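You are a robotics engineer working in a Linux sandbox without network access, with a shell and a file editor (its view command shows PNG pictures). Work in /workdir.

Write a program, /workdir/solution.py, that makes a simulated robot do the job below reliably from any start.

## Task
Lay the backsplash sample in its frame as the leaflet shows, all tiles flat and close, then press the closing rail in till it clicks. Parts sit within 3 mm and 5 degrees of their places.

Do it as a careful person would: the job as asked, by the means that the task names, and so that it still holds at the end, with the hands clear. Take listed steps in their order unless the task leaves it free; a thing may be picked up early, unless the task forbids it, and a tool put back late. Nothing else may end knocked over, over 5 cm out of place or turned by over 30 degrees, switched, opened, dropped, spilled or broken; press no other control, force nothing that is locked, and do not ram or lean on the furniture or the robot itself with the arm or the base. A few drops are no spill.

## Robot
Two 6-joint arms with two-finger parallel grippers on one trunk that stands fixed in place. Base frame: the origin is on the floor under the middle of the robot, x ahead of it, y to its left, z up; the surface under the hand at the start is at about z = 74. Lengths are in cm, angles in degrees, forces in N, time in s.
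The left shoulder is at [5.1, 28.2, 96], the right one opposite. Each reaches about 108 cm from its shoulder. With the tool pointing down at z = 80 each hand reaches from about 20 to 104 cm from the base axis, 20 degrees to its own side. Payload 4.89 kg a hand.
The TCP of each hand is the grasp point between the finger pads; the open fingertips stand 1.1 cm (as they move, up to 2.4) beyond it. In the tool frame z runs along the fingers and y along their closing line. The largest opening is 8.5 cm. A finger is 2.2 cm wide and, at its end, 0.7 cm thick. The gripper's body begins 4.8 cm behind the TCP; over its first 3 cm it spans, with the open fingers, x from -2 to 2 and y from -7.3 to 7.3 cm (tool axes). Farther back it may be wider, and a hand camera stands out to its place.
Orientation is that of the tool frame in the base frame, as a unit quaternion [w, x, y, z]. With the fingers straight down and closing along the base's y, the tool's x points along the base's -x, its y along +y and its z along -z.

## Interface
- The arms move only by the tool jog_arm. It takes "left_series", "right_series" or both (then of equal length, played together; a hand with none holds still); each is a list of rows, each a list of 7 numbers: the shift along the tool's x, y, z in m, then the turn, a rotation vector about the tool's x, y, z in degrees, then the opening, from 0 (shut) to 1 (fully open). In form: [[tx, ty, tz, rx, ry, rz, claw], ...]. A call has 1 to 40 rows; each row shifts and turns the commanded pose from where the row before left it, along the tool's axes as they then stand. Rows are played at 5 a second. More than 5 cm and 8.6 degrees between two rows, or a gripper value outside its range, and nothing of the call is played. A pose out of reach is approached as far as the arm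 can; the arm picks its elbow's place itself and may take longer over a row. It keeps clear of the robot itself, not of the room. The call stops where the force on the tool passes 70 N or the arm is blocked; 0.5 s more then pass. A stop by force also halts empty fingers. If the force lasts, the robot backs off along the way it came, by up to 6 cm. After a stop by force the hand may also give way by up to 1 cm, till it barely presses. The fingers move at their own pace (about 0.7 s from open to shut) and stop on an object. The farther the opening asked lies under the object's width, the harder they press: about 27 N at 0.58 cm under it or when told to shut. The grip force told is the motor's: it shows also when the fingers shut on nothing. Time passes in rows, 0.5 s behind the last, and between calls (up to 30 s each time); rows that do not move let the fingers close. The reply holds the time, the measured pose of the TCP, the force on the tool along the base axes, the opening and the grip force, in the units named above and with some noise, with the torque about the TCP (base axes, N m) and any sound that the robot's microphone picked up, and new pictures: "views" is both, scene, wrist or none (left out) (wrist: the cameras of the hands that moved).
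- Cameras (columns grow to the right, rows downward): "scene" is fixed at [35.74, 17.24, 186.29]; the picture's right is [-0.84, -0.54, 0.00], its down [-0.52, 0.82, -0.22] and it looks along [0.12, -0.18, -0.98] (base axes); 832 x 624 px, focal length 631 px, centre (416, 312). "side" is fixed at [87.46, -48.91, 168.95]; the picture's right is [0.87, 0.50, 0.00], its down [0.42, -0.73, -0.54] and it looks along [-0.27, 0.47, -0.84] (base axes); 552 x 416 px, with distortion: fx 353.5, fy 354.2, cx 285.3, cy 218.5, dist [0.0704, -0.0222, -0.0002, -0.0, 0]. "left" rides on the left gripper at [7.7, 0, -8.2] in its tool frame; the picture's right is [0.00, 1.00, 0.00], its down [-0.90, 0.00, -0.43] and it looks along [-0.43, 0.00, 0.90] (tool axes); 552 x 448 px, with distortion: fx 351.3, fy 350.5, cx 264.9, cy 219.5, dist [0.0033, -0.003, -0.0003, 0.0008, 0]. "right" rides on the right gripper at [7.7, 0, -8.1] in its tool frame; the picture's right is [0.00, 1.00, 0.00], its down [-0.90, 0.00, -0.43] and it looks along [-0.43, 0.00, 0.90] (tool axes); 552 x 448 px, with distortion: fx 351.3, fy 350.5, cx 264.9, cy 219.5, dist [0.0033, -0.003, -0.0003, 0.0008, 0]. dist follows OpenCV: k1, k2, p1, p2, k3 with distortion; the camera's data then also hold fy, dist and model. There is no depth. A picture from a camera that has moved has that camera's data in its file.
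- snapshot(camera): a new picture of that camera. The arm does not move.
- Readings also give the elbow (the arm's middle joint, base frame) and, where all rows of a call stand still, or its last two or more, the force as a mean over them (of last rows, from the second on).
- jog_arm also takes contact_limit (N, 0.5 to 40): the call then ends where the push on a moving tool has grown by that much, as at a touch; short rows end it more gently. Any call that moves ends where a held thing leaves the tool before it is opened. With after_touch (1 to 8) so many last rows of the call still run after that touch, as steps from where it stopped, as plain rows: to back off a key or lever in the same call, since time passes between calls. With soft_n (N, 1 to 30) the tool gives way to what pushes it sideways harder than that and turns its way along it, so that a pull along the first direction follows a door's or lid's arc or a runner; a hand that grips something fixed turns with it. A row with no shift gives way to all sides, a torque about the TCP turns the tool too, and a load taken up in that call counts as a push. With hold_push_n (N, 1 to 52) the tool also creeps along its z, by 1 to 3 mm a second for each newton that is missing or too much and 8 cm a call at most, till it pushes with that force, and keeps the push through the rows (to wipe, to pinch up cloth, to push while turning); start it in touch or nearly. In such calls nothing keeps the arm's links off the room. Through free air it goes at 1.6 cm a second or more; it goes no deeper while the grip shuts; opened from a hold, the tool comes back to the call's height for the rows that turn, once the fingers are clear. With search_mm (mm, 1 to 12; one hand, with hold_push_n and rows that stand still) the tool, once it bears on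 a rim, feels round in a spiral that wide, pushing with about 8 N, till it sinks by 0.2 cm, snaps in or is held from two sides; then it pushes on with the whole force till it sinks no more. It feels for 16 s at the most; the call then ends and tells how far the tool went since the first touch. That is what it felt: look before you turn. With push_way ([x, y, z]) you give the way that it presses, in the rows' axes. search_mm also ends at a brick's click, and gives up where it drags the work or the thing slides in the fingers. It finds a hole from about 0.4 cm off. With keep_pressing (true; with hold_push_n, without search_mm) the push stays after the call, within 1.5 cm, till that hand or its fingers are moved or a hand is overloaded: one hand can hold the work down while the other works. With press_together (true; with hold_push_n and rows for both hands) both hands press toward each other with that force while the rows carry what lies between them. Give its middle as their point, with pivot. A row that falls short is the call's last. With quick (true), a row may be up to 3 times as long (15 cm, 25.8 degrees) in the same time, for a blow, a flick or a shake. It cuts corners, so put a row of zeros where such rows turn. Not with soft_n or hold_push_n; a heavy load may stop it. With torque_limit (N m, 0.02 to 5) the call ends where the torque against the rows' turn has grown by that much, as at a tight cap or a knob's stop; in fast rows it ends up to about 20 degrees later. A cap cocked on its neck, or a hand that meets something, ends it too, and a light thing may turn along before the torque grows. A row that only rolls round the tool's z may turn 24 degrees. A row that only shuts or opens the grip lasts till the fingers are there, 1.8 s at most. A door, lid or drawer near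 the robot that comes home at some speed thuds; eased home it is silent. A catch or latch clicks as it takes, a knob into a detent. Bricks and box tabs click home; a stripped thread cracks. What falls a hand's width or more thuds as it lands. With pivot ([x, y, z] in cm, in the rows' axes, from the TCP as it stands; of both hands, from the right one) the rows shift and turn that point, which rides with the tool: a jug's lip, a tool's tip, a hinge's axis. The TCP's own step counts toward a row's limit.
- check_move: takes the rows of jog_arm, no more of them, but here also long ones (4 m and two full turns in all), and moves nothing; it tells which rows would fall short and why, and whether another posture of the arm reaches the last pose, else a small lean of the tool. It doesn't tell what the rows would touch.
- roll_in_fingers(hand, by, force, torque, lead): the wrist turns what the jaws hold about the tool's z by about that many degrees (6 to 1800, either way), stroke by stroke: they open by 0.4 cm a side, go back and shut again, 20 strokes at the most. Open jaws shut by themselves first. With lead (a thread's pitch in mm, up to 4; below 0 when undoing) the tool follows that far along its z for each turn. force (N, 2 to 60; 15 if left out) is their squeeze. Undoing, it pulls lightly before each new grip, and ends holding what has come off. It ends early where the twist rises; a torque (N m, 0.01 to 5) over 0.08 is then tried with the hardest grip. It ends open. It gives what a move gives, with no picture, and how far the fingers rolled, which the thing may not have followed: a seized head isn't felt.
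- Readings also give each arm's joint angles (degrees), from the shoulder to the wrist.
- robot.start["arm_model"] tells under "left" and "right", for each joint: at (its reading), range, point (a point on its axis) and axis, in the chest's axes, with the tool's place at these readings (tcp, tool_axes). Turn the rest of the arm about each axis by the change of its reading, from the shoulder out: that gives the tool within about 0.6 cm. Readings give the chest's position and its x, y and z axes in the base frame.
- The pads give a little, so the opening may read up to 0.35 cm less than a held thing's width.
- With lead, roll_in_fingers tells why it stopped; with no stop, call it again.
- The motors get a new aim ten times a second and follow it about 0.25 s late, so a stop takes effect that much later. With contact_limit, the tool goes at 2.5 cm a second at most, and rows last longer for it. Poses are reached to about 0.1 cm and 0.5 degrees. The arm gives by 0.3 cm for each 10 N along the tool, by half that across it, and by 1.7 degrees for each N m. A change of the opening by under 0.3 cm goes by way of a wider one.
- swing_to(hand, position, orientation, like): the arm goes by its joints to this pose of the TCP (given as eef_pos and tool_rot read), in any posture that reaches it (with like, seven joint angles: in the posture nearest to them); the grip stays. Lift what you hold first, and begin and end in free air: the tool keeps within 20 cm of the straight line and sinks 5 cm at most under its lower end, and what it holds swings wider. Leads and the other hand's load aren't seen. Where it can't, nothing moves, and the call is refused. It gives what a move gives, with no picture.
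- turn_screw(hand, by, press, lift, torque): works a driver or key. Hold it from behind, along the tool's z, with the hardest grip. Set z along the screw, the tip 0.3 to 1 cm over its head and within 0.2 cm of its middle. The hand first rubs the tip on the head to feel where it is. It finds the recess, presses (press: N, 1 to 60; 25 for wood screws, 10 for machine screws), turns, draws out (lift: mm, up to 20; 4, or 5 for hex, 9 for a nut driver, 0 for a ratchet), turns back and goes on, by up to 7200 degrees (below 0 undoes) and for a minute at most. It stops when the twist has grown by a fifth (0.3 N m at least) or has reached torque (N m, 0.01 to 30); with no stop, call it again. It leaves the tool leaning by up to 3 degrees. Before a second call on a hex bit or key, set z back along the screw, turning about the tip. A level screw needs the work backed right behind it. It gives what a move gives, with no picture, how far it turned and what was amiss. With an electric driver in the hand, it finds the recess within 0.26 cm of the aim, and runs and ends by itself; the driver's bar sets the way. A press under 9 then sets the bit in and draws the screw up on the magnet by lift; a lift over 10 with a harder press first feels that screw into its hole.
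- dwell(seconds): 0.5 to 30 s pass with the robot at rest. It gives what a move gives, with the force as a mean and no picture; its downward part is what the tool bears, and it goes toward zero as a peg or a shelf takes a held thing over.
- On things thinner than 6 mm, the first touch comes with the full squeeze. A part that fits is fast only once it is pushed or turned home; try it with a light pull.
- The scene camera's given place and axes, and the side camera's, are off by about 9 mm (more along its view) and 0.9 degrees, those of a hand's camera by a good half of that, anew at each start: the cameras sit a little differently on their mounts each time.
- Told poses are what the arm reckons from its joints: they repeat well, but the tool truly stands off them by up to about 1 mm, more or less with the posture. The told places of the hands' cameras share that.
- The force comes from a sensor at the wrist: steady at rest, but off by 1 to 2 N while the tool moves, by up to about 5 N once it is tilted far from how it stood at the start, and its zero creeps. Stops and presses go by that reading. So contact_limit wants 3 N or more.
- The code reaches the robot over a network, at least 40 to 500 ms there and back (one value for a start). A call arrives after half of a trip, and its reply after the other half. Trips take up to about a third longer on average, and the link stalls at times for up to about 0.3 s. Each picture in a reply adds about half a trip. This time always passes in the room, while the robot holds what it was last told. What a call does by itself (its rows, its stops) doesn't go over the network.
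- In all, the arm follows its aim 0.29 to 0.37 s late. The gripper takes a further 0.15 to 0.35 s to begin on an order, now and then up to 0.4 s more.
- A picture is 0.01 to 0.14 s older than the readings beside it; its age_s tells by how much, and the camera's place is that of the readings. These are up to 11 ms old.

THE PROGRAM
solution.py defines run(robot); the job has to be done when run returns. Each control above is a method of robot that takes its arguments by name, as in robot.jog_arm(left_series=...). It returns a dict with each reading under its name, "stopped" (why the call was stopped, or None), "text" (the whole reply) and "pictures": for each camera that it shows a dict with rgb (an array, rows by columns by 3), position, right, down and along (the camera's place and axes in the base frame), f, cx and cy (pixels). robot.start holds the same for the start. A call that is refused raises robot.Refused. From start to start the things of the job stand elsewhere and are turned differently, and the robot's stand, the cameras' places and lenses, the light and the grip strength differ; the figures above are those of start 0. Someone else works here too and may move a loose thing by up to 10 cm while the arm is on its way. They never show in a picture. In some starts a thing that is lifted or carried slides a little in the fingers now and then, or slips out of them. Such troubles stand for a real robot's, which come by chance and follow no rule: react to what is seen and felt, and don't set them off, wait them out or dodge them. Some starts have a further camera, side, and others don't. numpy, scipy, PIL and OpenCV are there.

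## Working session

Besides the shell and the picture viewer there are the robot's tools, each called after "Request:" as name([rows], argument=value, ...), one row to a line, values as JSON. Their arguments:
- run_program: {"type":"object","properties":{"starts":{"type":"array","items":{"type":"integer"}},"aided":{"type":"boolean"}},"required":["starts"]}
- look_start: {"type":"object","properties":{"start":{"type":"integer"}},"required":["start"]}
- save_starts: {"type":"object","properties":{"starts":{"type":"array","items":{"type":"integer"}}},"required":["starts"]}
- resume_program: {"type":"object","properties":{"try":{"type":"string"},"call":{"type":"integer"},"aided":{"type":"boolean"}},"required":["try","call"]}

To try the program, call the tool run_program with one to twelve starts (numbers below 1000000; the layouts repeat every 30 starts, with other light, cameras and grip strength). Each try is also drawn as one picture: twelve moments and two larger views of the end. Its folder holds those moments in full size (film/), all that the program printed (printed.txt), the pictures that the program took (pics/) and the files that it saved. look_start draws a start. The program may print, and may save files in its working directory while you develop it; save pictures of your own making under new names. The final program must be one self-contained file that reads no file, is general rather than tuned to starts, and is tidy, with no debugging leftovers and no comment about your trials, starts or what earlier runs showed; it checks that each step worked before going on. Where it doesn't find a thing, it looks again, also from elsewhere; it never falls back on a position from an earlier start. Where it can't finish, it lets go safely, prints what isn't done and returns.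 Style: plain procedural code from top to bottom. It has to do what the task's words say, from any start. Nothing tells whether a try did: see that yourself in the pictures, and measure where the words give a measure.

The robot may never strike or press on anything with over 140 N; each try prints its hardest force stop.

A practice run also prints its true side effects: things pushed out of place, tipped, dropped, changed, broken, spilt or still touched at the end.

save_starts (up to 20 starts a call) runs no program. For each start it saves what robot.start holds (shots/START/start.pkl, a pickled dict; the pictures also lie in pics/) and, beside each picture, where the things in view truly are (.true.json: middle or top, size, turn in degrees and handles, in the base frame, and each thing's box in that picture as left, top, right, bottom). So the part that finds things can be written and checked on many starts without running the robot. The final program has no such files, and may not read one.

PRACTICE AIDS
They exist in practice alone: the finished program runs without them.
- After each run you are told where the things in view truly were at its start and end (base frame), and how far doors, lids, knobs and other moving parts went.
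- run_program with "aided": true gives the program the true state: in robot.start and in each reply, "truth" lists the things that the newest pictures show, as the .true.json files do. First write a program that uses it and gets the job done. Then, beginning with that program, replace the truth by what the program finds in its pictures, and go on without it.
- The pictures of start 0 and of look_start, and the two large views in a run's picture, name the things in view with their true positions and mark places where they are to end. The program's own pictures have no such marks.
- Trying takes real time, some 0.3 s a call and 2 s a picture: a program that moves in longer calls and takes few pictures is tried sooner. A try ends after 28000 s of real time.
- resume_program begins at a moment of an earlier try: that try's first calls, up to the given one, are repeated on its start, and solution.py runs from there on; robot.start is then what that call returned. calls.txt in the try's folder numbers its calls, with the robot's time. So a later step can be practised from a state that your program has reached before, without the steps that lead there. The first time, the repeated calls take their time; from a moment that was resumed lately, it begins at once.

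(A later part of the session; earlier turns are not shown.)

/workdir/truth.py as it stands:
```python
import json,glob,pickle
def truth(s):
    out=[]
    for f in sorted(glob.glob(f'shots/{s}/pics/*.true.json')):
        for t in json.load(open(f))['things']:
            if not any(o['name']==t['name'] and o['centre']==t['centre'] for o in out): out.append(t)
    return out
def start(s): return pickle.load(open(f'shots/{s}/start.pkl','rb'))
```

View /workdir/pics/m0.png

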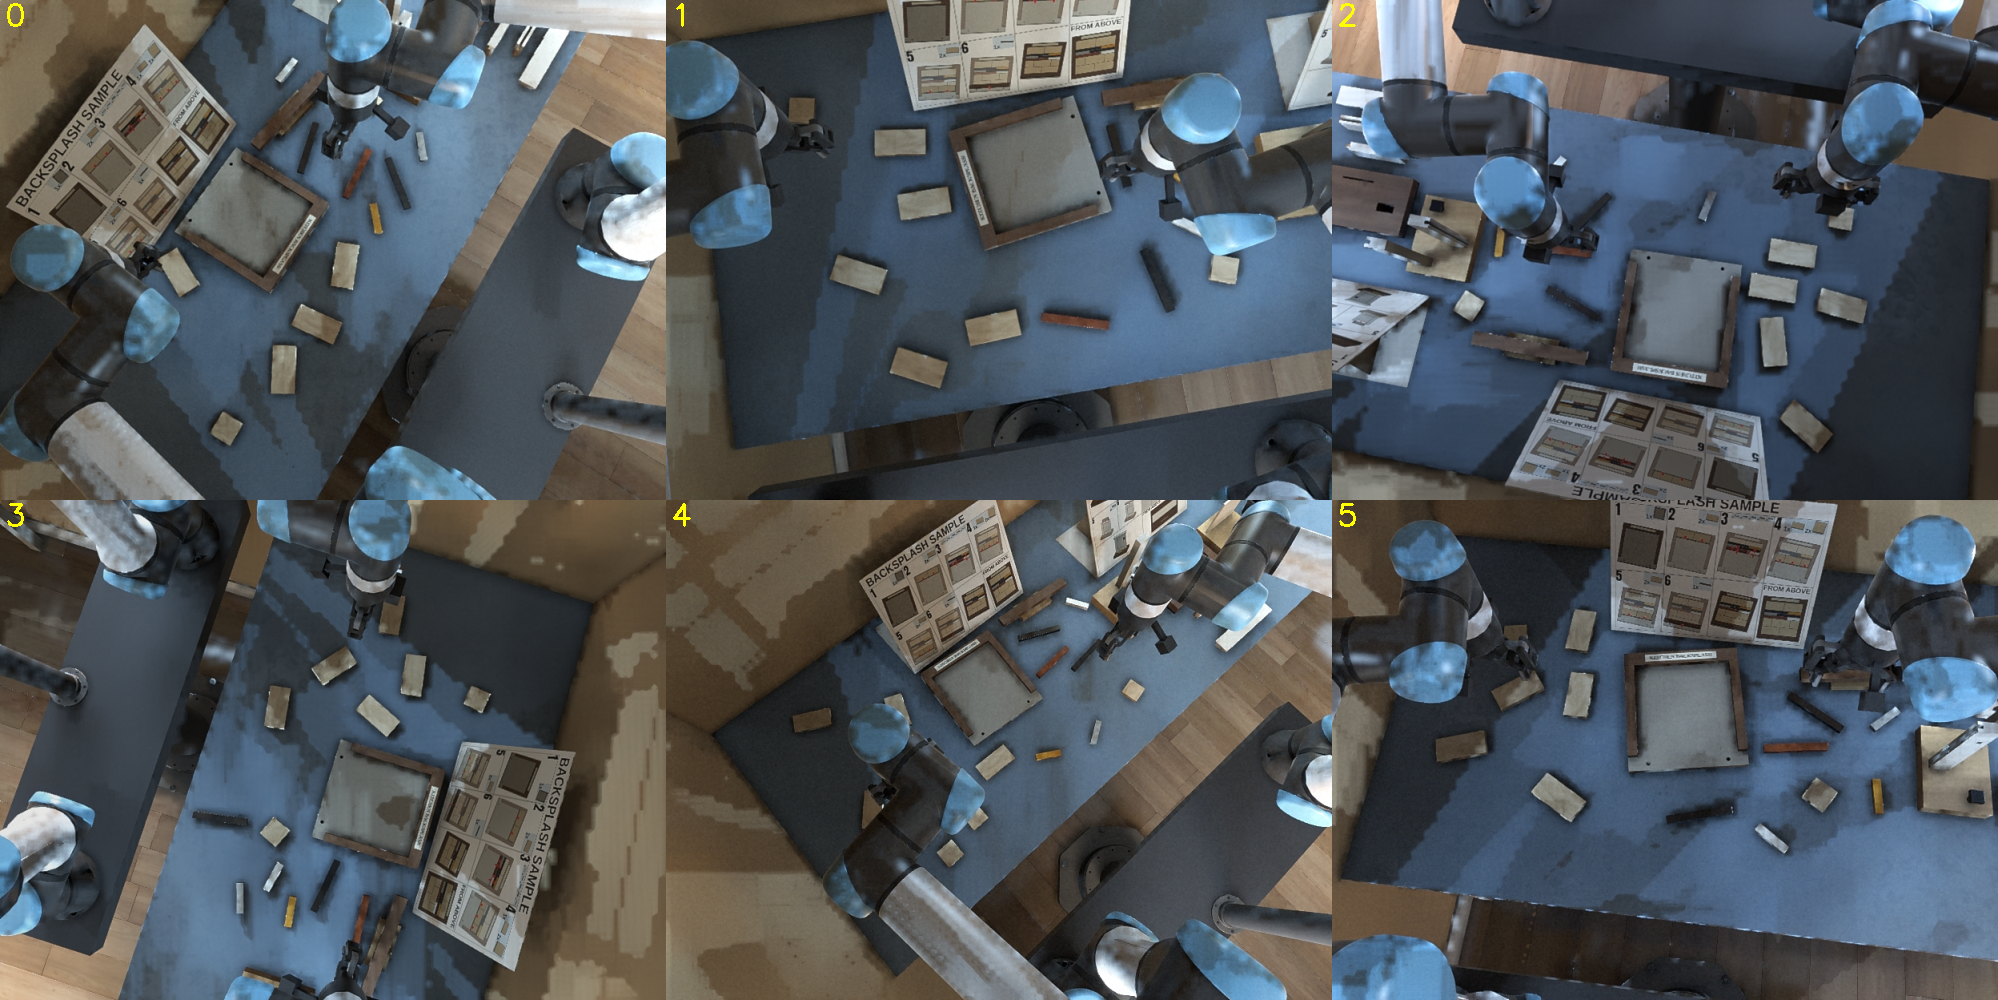

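View /workdir/pics/m1.png

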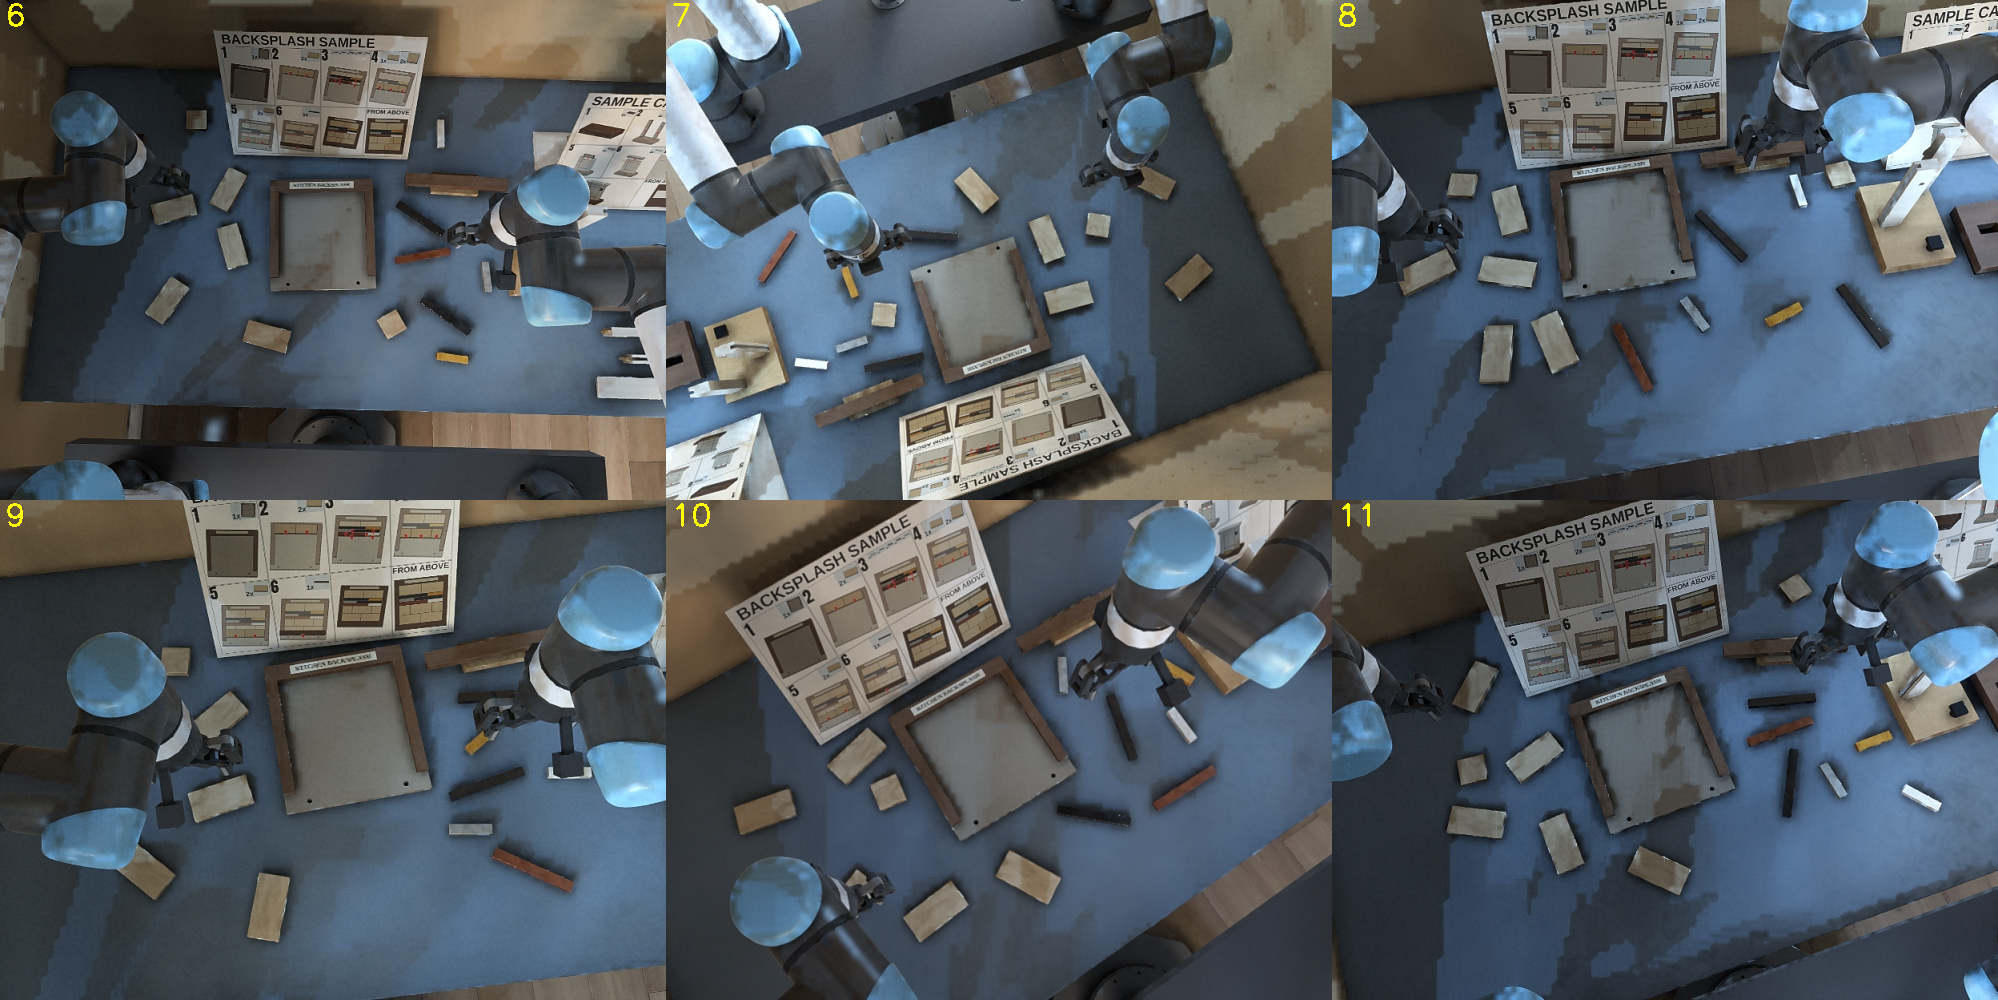

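```bash
cd /workdir; python3 -c "
from truth import *
import numpy as np
allp={}
for s in range(30):
    T=truth(s)
    f=[t for t in T if t['name']=='sample frame'][0]
    r=[t for t in T if t['name']=='closing rail']
    print(s,len(T),f['centre'],f['yaw'],r[0]['centre'] if r else None,r[0]['yaw'] if r else None,[ (t['name'],t['centre']) for t in T if 'strip' not in t['name'] and 'tile' not in t['name'].split() and t['name'] not in('sample frame','closing rail')])
    for t in T: allp.setdefault(t['name'],[]).append(t['centre'][:2])
for k,v in allp.items(): print(k,len(v),np.min(v,0),np.max(v,0))
print([t for t in truth(1) if 'rail' in t['name']])
"
```

```text
0 16 [67.3, -0.2, 75.3] 89.0 [74.1, -26.4, 75.9] -99.0 [('drilled stile', [58.6, -47.5, 85.4])]
1 16 [66.8, -4.2, 75.3] 8.0 [78.4, -32.6, 75.9] -91.0 [('rail holder', [78.4, -32.6, 74.8])]
2 16 [70.8, 6.1, 75.3] -88.0 [82.6, -22.8, 75.9] -90.0 [('drilled stile', [63.6, -42.5, 85.4])]
3 16 [67.8, -4.0, 75.3] -89.0 [78.3, -34.8, 75.9] -94.0 [('drilled stile', [58.6, -52.5, 85.4])]
4 16 [76.6, 4.9, 75.3] -94.0 [87.0, -24.4, 75.9] -94.0 [('drilled stile', [68.6, -42.5, 85.4])]
5 16 [70.4, 8.2, 75.3] -80.0 [82.0, -26.9, 75.9] -83.0 [('drilled stile', [63.6, -42.5, 85.4])]
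6 16 [62.6, 4.1, 75.3] -87.0 [75.8, -27.0, 75.9] -92.0 [('drilled stile', [58.6, -42.5, 85.4])]
7 16 [66.4, -5.3, 75.3] -92.0 [76.5, -33.8, 75.9] -89.0 [('drilled stile', [58.6, -52.5, 85.4])]
8 16 [67.1, 1.5, 75.3] -89.0 [77.6, -27.8, 75.9] -90.0 [('drilled stile', [58.6, -47.5, 85.4])]
9 16 [66.9, -4.6, 75.3] -86.0 [77.9, -31.6, 75.9] -85.0 [('drilled stile', [58.6, -52.5, 85.4])]
10 16 [65.6, 4.2, 75.3] -91.0 [77.4, -24.1, 75.9] -92.0 [('drilled stile', [58.6, -42.5, 85.4])]
11 16 [60.0, 7.0, 75.3] -89.0 [70.4, -24.3, 75.9] -106.0 [('drilled stile', [53.6, -42.5, 85.4])]
12 16 [67.2, -4.4, 75.3] -87.0 [76.6, -35.3, 75.9] -90.0 [('drilled stile', [58.6, -52.5, 85.4])]
13 16 [69.7, -3.9, 75.3] -87.0 [82.8, -37.9, 75.9] -87.0 [('drilled stile', [63.6, -52.5, 85.4])]
14 16 [66.8, -2.1, 75.3] -88.0 [77.4, -32.5, 75.9] -90.0 [('rail holder', [77.4, -32.5, 74.8])]
15 16 [60.0, 6.2, 75.3] -89.0 [72.6, -22.8, 75.9] -90.0 [('rail holder', [72.6, -22.8, 74.8])]
16 16 [66.5, -5.2, 75.3] -88.0 [77.6, -32.8, 75.9] -90.0 [('drilled stile', [58.6, -52.5, 85.4])]
17 16 [76.8, 2.4, 75.3] -90.0 [87.6, -27.8, 75.9] -90.0 [('drilled stile', [68.6, -47.5, 85.4])]
18 16 [64.7, 0.7, 75.3] -93.0 [68.2, -30.3, 75.9] -70.0 [('rail holder', [68.2, -30.3, 74.8])]
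19 16 [63.6, -4.2, 75.3] -90.0 [80.3, -36.3, 75.9] -91.0 [('drilled stile', [58.6, -52.5, 85.4])]
20 16 [62.4, 1.3, 75.3] -93.0 [73.8, -32.5, 75.9] -89.0 [('drilled stile', [53.6, -47.5, 85.4])]
21 16 [76.0, -2.0, 75.3] -90.0 [87.2, -31.6, 75.9] -93.0 [('rail holder', [87.2, -31.6, 74.8])]
22 16 [64.6, -4.8, 75.3] -90.0 [77.6, -31.7, 75.9] -90.0 [('leaflet', [92.6, -3.4, 87.3])]
23 16 [61.3, -4.0, 75.3] -90.0 [72.1, -33.7, 75.9] -93.0 [('rail holder', [72.1, -33.7, 74.8])]
24 16 [43.8, 0.4, 75.3] -22.0 [78.7, -28.6, 75.9] -93.0 [('rail holder', [78.7, -28.6, 74.8])]
25 16 [69.6, -4.8, 75.3] -90.0 [82.4, -35.6, 75.9] -89.0 [('drilled stile', [63.6, -52.5, 85.4])]
26 16 [59.6, 0.2, 75.3] -90.0 [74.1, -31.6, 75.9] -88.0 [('drilled stile', [53.6, -47.5, 85.4])]
27 16 [59.5, -3.0, 75.3] -91.0 [72.6, -32.8, 75.9] -90.0 [('drilled stile', [53.6, -52.5, 85.4])]
28 16 [68.0, 3.8, 75.3] 91.0 [73.1, -22.3, 75.2] 73.0 [('drilled stile', [63.6, -42.5, 85.4])]
29 16 [69.1, 5.1, 75.3] -85.0 [79.8, -21.7, 75.9] -90.0 [('drilled stile', [63.6, -42.5, 85.4])]
sample frame 30 [43.8 -5.3] [76.8  8.2]
stone tile 150 [33.2 -5.2] [99.5 52.3]
black strip 60 [ 33.2 -38.8] [87.9 13.6]
amber strip 30 [ 35.3 -40.9] [88.   4.2]
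slate strip 30 [ 31.3 -43.9] [81.7  8.3]
copper strip 30 [ 34.  -43.4] [71.9  2.9]
pearl strip 30 [ 34.8 -44.2] [89.9 -4.3]
square stone tile 60 [ 34.5 -47.8] [98.1 46.7]
closing rail 30 [ 68.2 -37.9] [ 87.6 -21.7]
drilled stile 22 [ 53.6 -52.5] [ 68.6 -42.5]
rail holder 7 [ 68.2 -33.7] [ 87.2 -22.8]
leaflet 1 [92.6 -3.4] [92.6 -3.4]
[{'name': 'closing rail', 'centre': [78.4, -32.6, 75.9], 'size': [24.0, 2.8, 2.5], 'yaw': -91.0, 'tilt': 0, 'foot_top_z': [74.7, 77.2]}, {'name': 'rail holder', 'centre': [78.4, -32.6, 74.8], 'size': [11.0, 5.0, 1.6], 'yaw': -91.0, 'tilt': 0, 'foot_top_z': [74.0, 75.6]}]
```

Request:
look_start(start=24)

```text
t: 0.0
left_eef_pos: [65.89, 43.09, 108.75]
left_tool_rot: [0.0, 0.0, 1.0, 0.0]
left_wrist_force: [0.0, 0.0, 0.0]
left_wrist_torque: [0.0, 0.0, 0.0]
left_width: 8.52
left_grip_force: 0.0
left_joint angles: [-14.0, 12.8, 0.0, 83.8, 96.6, 90.0, -14.0]
left_elbow: [15.3, 43.61, 137.41]
right_eef_pos: [67.03, -25.64, 101.04]
right_tool_rot: [0.0, 0.0, 1.0, 0.0]
right_wrist_force: [0.0, 0.0, 0.0]
right_wrist_torque: [0.0, 0.0, 0.0]
right_width: 8.52
right_grip_force: 0.0
right_joint angles: [2.8, 19.4, 0.0, 86.7, 106.0, 90.0, 2.8]
right_elbow: [19.98, -40.61, 136.09]
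chest position: [-0.0, -0.01, 96.0]
chest axes: [[1.0, -0.0004, 0.0], [0.0004, 1.0, 0.0], [0.0, 0.0, 1.0]]
pictures: runs/003_start24/pics/000_scene.png, runs/003_start24/pics/000_right.png, runs/003_start24/pics/000_left.png, runs/003_start24/pics/000_side.png
```

```bash
cd /workdir; python3 -c "
from truth import *
import cv2,numpy as np
print([t for t in truth(22) if 'leaflet' in t['name']])
print([t for t in truth(28) if 'rail' in t['name']])
ims=[]
for s in (24,28,18,22):
    im=start(s)['pictures']['scene']['rgb'][:,:,::-1].copy()
    cv2.putText(im,str(s),(5,25),0,1,(0,255,255),2)
    ims.append(im)
cv2.imwrite('pics/odd.png',np.vstack([np.hstack(ims[:2]),np.hstack(ims[2:])]))
"
```

```text
[{'name': 'leaflet', 'centre': [92.6, -3.4, 87.3], 'size': [42.0, 19.3, 26.5], 'yaw': -89.0, 'tilt': 0, 'foot_top_z': [74.0, 100.5], 'box': [-22, 302, 247, 453]}]
[{'name': 'closing rail', 'centre': [73.1, -22.3, 75.2], 'size': [24.0, 2.8, 2.5], 'yaw': 73.0, 'tilt': 0, 'foot_top_z': [74.0, 76.5]}]
```

View /workdir/pics/odd.png

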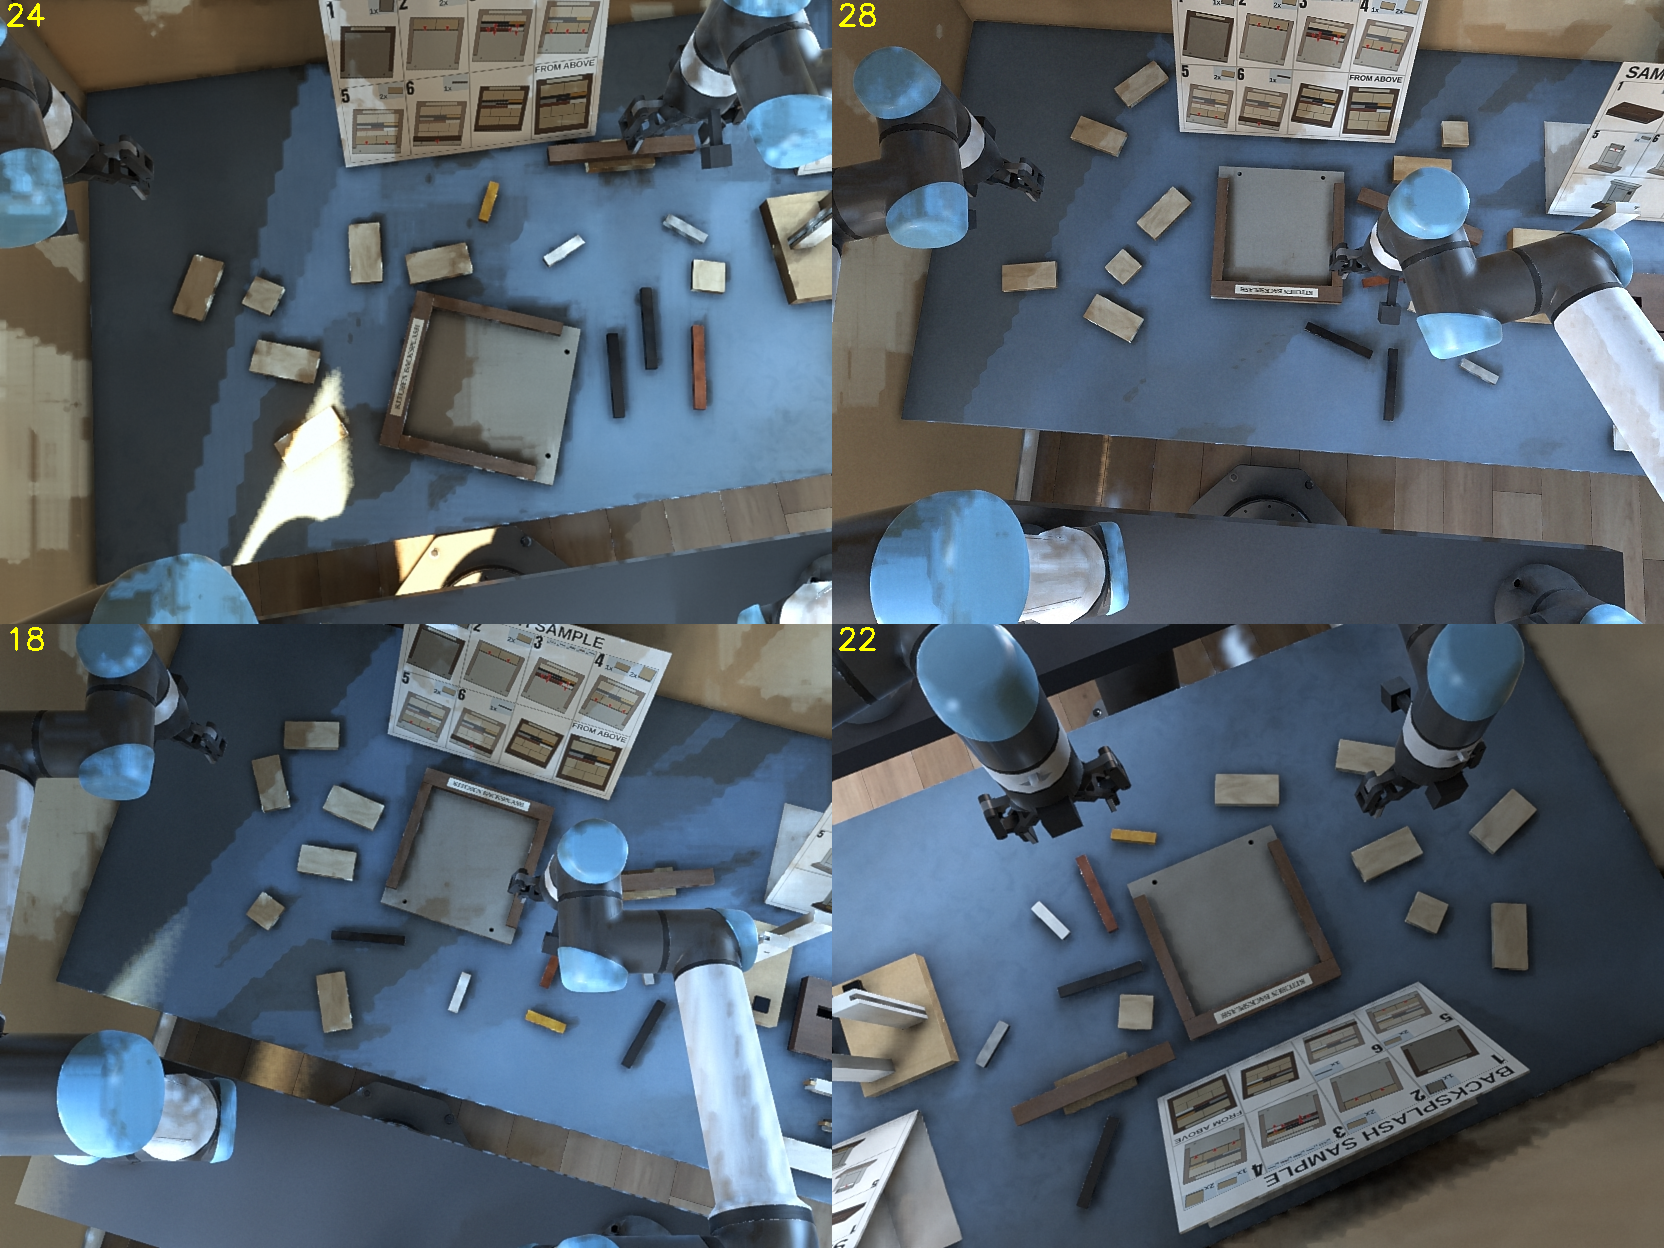

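View /workdir/runs/003_start24/pics/000_scene.png

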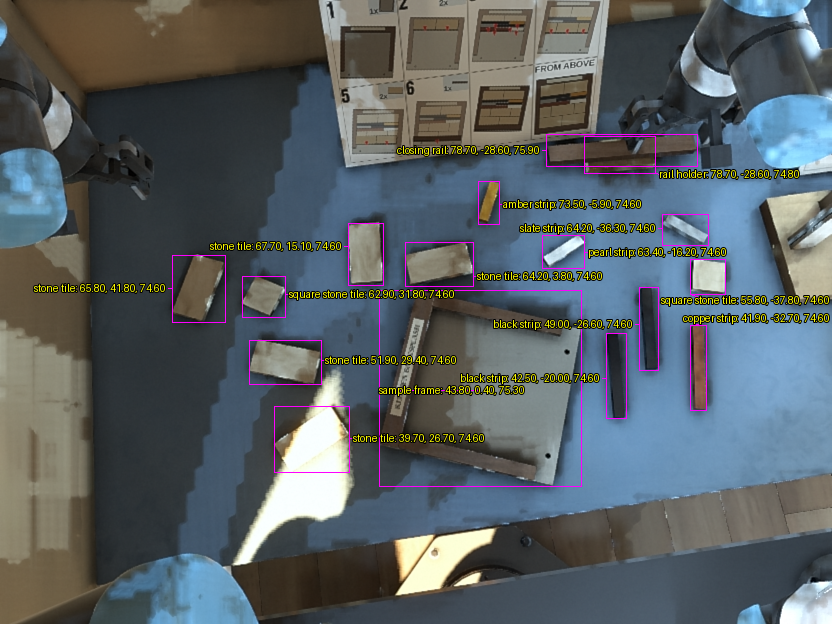

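```bash
cd /workdir; cat > solution.py <<'E'
import numpy as np, pickle
from scipy.spatial.transform import Rotation as Rot

def rot_of(q): return Rot.from_quat([q[1],q[2],q[3],q[0]]).as_matrix()
def down(yaw, pitch=0):
    return Rot.from_euler('z',yaw,degrees=True).as_matrix() @ Rot.from_euler('y',-pitch,degrees=True).as_matrix() @ np.diag([-1.,1,-1])
def rows_to(p0,R0,p1,R1,claw):
    rv=Rot.from_matrix(R0.T@R1).as_rotvec()
    n=int(max(1,np.ceil(np.linalg.norm(p1-p0)/4.5),np.ceil(np.degrees(np.linalg.norm(rv))/8)))
    rows=[];R=R0
    for i in range(n):
        rows.append(list(R.T@(p1-p0)/n/100)+list(np.degrees(rv)/n)+[claw])
        R=R@Rot.from_rotvec(rv/n).as_matrix()
    return [[float(v) for v in r] for r in rows]
def run(robot):
    st=robot.start
    k=[0]
    def go(hand,p,R,claw=1,shot=True):
        nonlocal st
        rows=rows_to(np.array(st[hand+'_eef_pos']),rot_of(st[hand+'_tool_rot']),np.array(p,float),R,claw)
        st=robot.jog_arm(**{hand+'_series':rows+[[0,0,0,0,0,0,claw]]*2},views='wrist' if shot else 'none')
        print(k[0],st['text'],st['stopped'])
        pickle.dump(st,open(f'r{k[0]}.pkl','wb')); k[0]+=1
    go('left',[55,45,105],down(0),shot=False)
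    # start 22: frame 64.6,-4.8; leaflet 92.6,-3.4
    go('right',[66,-3.4,108],down(0,20))
    go('right',[78,-14,100],down(0,25))
    go('right',[78,7,100],down(0,25))
    go('right',[82,-15,91],down(0,35))
    go('right',[82,-7,91],down(0,35))
    go('right',[84,-7,101],down(0,35))
    go('right',[66,-4.8,95],down(0,0))
    go('right',[55,-4.8,84],down(0,0))
    go('right',[52,-13,80],down(0,0))
    go('right',[60,-25,95],down(0,0),shot=False)
    go('right',[75,-31.7,90],down(0,0))
    go('right',[72,-39,80],down(0,35))
    go('right',[72,-25,80],down(0,35))
    go('right',[60,-25,100],down(0,0),shot=False)
E
```

```text
(no output)
```

Request:
run_program(starts=[22], aided=true)

```text
start 22: the program ran to its end; ended at 33 s after 15 calls; force stops 0; side effects: none; picture: runs/004_start22/film.png
truly, at the start (base frame, cm): sample frame middle [64.6, -4.8, 75.3], turned -90.0 degrees; stone tile middle [62.9, 21.7, 74.6], turned -87.0 degrees; stone tile middle [47.6, 25.9, 74.6], turned 57.0 degrees; black strip middle [63.7, -25.8, 74.6], turned 85.0 degrees; amber strip middle [44.8, -13.0, 74.6], turned -119.0 degrees; slate strip middle [66.3, -43.8, 74.6], turned -51.0 degrees; black strip middle [87.9, -35.4, 74.6], turned 138.0 degrees; copper strip middle [51.0, -21.6, 74.6], turned 2.0 degrees; pearl strip middle [52.3, -29.5, 74.6], turned 23.0 degrees; square stone tile middle [73.8, 23.2, 74.6], turned -138.0 degrees; stone tile middle [82.0, 33.0, 74.6], turned -26.0 degrees; square stone tile middle [70.3, -22.7, 74.6], turned -116.0 degrees; stone tile middle [65.3, 40.6, 74.6], turned -69.0 degrees; stone tile middle [44.7, 6.2, 74.6], turned -114.0 degrees; closing rail middle [77.6, -31.7, 75.9], turned -90.0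 degrees; leaflet middle [92.6, -3.4, 87.3], turned -89.0 degrees
truly, at the end (base frame, cm): sample frame middle [64.6, -4.8, 75.3], turned -90.0 degrees; stone tile middle [62.9, 21.7, 74.6], turned -87.0 degrees; stone tile middle [47.6, 25.9, 74.6], turned 57.0 degrees; black strip middle [63.7, -25.8, 74.6], turned 85.0 degrees; amber strip middle [44.8, -13.0, 74.6], turned -119.0 degrees; slate strip middle [66.3, -43.8, 74.6], turned -51.0 degrees; black strip middle [87.9, -35.4, 74.6], turned 138.0 degrees; copper strip middle [51.0, -21.6, 74.6], turned 2.0 degrees; pearl strip middle [52.3, -29.5, 74.6], turned 23.0 degrees; square stone tile middle [73.8, 23.2, 74.6], turned -138.0 degrees; stone tile middle [82.0, 33.0, 74.6], turned -26.0 degrees; square stone tile middle [70.3, -22.7, 74.6], turned -116.0 degrees; stone tile middle [65.3, 40.6, 74.6], turned -69.0 degrees; stone tile middle [44.7, 6.2, 74.6], turned -114.0 degrees; closing rail middle [77.6, -31.7, 75.9], turned -90.0 degrees; drilled stile middle [58.6, -52.5, 85.4], turned -90.0 degrees
ne
12 t: 28.4
left_eef_pos: [55.04, 45.01, 105.04]
left_tool_rot: [0.001, 0.0, 1.0, 0.0]
left_wrist_force: [0.1, 0.0, 0.4]
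left_mean force: [0.05, 0.04, 0.3]
left_wrist_torque: [0.01, 0.01, -0.01]
left_width: 8.51
left_grip_force: 0.0
left_joint angles: [-19.4, -1.2, 0.0, 104.8, 103.7, 90.0, -19.4]
left_elbow: [5.4, 41.09, 138.5]
right_eef_pos: [71.99, -39.04, 80.03]
right_tool_rot: [0.301, 0.0, 0.954, -0.001]
right_wrist_force: [-0.6, 0.1, 1.5]
right_mean force: [-0.48, 0.04, 2.28]
right_wrist_torque: [0.02, 0.05, -0.03]
right_width: 8.51
right_grip_force: 0.0
right_joint angles: [-11.6, 37.4, 0.0, 117.9, 189.8, 83.4, -9.7]
right_elbow: [31.41, -46.49, 129.8]
right joints allow a turn about the tool's z of: [180.0, -160.0]
chest position: [0.02, 0.01, 96.01]
chest axes: [[1.0, 0.0, 0.0], [0.0, 1.0, 0.0], [0.0, 0.0, 1.0]] None
13 t: 30.6
left_eef_pos: [55.03, 45.0, 105.05]
left_tool_rot: [0.001, 0.0, 1.0, 0.0]
left_wrist_force: [0.7, 0.1, 0.2]
left_mean force: [0.58, 0.06, 0.27]
left_wrist_torque: [-0.01, 0.1, 0.0]
left_width: 8.51
left_grip_force: 0.1
left_joint angles: [-19.3, -1.2, 0.0, 104.8, 103.7, 90.0, -19.4]
left_elbow: [5.4, 41.09, 138.5]
right_eef_pos: [71.93, -24.98, 80.04]
right_tool_rot: [0.301, 0.0, 0.954, -0.001]
right_wrist_force: [-0.6, -0.7, 1.7]
right_mean force: [-0.45, -0.14, 1.59]
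right_wrist_torque: [0.11, 0.06, 0.03]
right_width: 8.51
right_grip_force: 0.2
right_joint angles: [3.9, 39.2, 0.0, 113.4, 187.6, 92.3, 3.1]
right_elbow: [32.8, -39.4, 128.89]
right joints allow a turn about the tool's z of: [170.0, -170.0]
chest position: [0.02, 0.01, 96.01]
chest axes: [[1.0, 0.0, 0.0], [0.0, 1.0, 0.0], [0.0, 0.0, 1.0]] None
14 t: 33.1
left_eef_pos: [55.03, 45.0, 105.04]
left_tool_rot: [0.001, 0.0, 1.0, 0.0]
left_wrist_force: [0.3, 0.3, 0.2]
left_mean force: [0.39, 0.08, 0.15]
left_wrist_torque: [-0.03, 0.05, 0.0]
left_width: 8.51
left_grip_force: 0.1
left_joint angles: [-19.3, -1.2, 0.0, 104.8, 103.7, 90.0, -19.4]
left_elbow: [5.4, 41.09, 138.5]
right_eef_pos: [60.1, -25.06, 100.05]
right_tool_rot: [-0.001, 0.001, 1.0, 0.002]
right_wrist_force: [0.4, 0.3, 0.0]
right_mean force: [-0.79, -0.05, -0.08]
right_wrist_torque: [-0.05, 0.06, 0.0]
right_width: 8.51
right_grip_force: 0.0
right_joint angles: [3.6, 11.2, 0.0, 98.8, 110.0, 89.8, 3.7]
right_elbow: [14.2, -40.79, 137.7]
right joints allow a turn about the tool's z of: [170.0, -170.0]
chest position: [0.02, 0.01, 96.01]
chest axes: [[1.0, 0.0, 0.0], [0.0, 1.0, 0.0], [0.0, 0.0, 1.0]] None
```

```bash
cd /workdir; ls runs/004_start22 runs/004_start22/pics; python3 -c "
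import cv2,numpy as np,glob
fs=sorted(glob.glob('runs/004_start22/pics/*right.png'))[1:]
print(fs)
ims=[cv2.imread(f) for f in fs]
cv2.imwrite('pics/a.png',np.vstack([np.hstack([cv2.rotate(i,cv2.ROTATE_180) for i in ims[:3]]),np.hstack([cv2.rotate(i,cv2.ROTATE_180) for i in ims[3:6]])]))
cv2.imwrite('pics/b.png',np.vstack([np.hstack([cv2.rotate(i,cv2.ROTATE_180) for i in ims[6:9]]),np.hstack([cv2.rotate(i,cv2.ROTATE_180) for i in ims[9:12]])]))
"
```

```text
runs/004_start22:
calls.txt
film
film.png
pics
printed.txt
r0.pkl
r1.pkl
r10.pkl
r11.pkl
r12.pkl
r13.pkl
r14.pkl
r2.pkl
r3.pkl
r4.pkl
r5.pkl
r6.pkl
r7.pkl
r8.pkl
r9.pkl
solution.py

runs/004_start22/pics:
000_left.json
000_left.png
000_right.json
000_right.png
000_scene.json
000_scene.png
000_side.json
000_side.png
002_right.json
002_right.png
003_right.json
003_right.png
005_right.json
005_right.png
006_right.json
006_right.png
007_right.json
007_right.png
009_right.json
009_right.png
010_right.json
010_right.png
011_right.json
011_right.png
013_right.json
013_right.png
015_right.json
015_right.png
017_right.json
017_right.png
018_right.json
018_right.png
['runs/004_start22/pics/002_right.png', 'runs/004_start22/pics/003_right.png', 'runs/004_start22/pics/005_right.png', 'runs/004_start22/pics/006_right.png', 'runs/004_start22/pics/007_right.png', 'runs/004_start22/pics/009_right.png', 'runs/004_start22/pics/010_right.png', 'runs/004_start22/pics/011_right.png', 'runs/004_start22/pics/013_right.png', 'runs/004_start22/pics/015_right.png', 'runs/004_start22/pics/017_right.png', 'runs/004_start22/pics/018_right.png']
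```

View /workdir/pics/a.png

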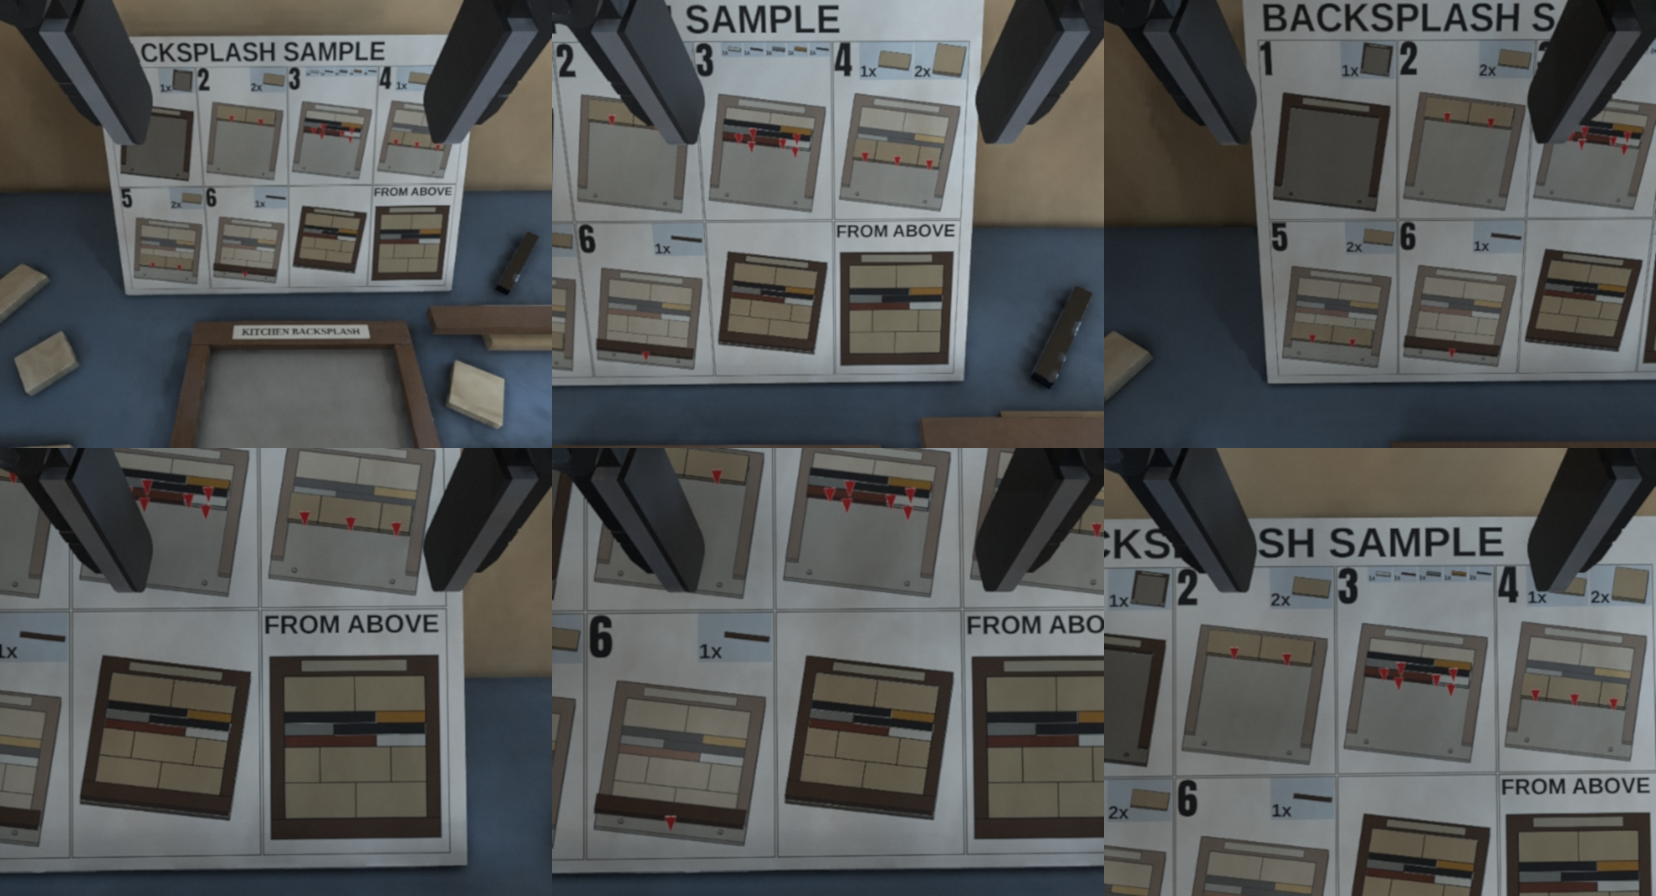

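View /workdir/pics/b.png

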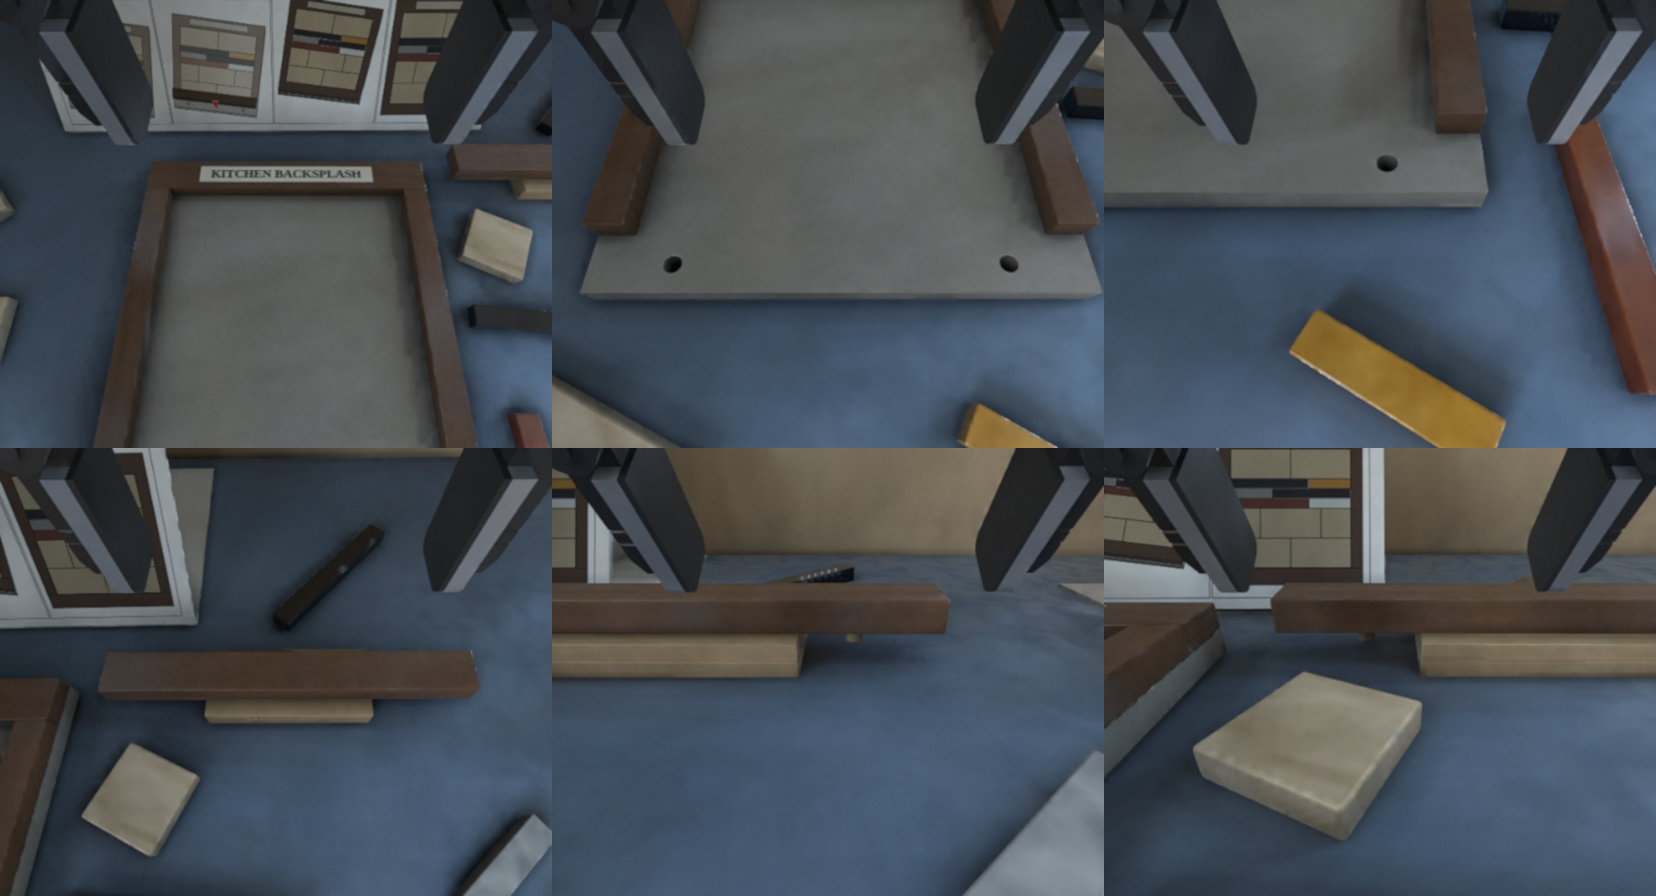

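```bash
cd /workdir; cat > leaf.py <<'E'
from truth import *
import cv2,numpy as np
ref=cv2.rotate(cv2.imread('runs/004_start22/pics/002_right.png'),cv2.ROTATE_180)
sift=cv2.SIFT_create(contrastThreshold=0.01)
ref2=cv2.resize(ref,None,fx=2,fy=2,interpolation=cv2.INTER_CUBIC)
m=np.zeros(ref2.shape[:2],np.uint8); m[70:590,300:850]=255; m[300:590,250:920]=255
k0,d0=sift.detectAndCompute(ref2,m)
out=[]
for s in range(30):
    best=None
    for c,p in start(s)['pictures'].items():
        im=cv2.resize(p['rgb'][:,:,::-1],None,fx=2,fy=2,interpolation=cv2.INTER_CUBIC)
        k,d=sift.detectAndCompute(im,None)
        ms=[a for a,b in cv2.BFMatcher().knnMatch(d0,d,k=2) if a.distance<.85*b.distance]
        if len(ms)<8: continue
        H,inl=cv2.findHomography(np.float32([k[a.trainIdx].pt for a in ms]),np.float32([k0[a.queryIdx].pt for a in ms]),cv2.RANSAC,4)
        if H is None: continue
        w=cv2.warpPerspective(im,H,(1104,896))[360:590,570:930]
        sc=np.corrcoef(w.ravel(),ref2[360:590,570:930].ravel())[0,1] if w.std()>0 else 0
        if best is None or sc>best[0]: best=(sc,w)
    w=best[1].astype(float); w=np.clip(w*230/np.percentile(w,95),0,255).astype(np.uint8)
    w=cv2.resize(w,(320,204)); cv2.putText(w,str(s),(3,20),0,.7,(0,0,255),2); out.append(w)
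cv2.imwrite('pics/leaf.png',np.vstack([np.hstack(out[i:i+6]) for i in range(0,30,6)]))
E
python3 leaf.py
```

```text
(no output)
```

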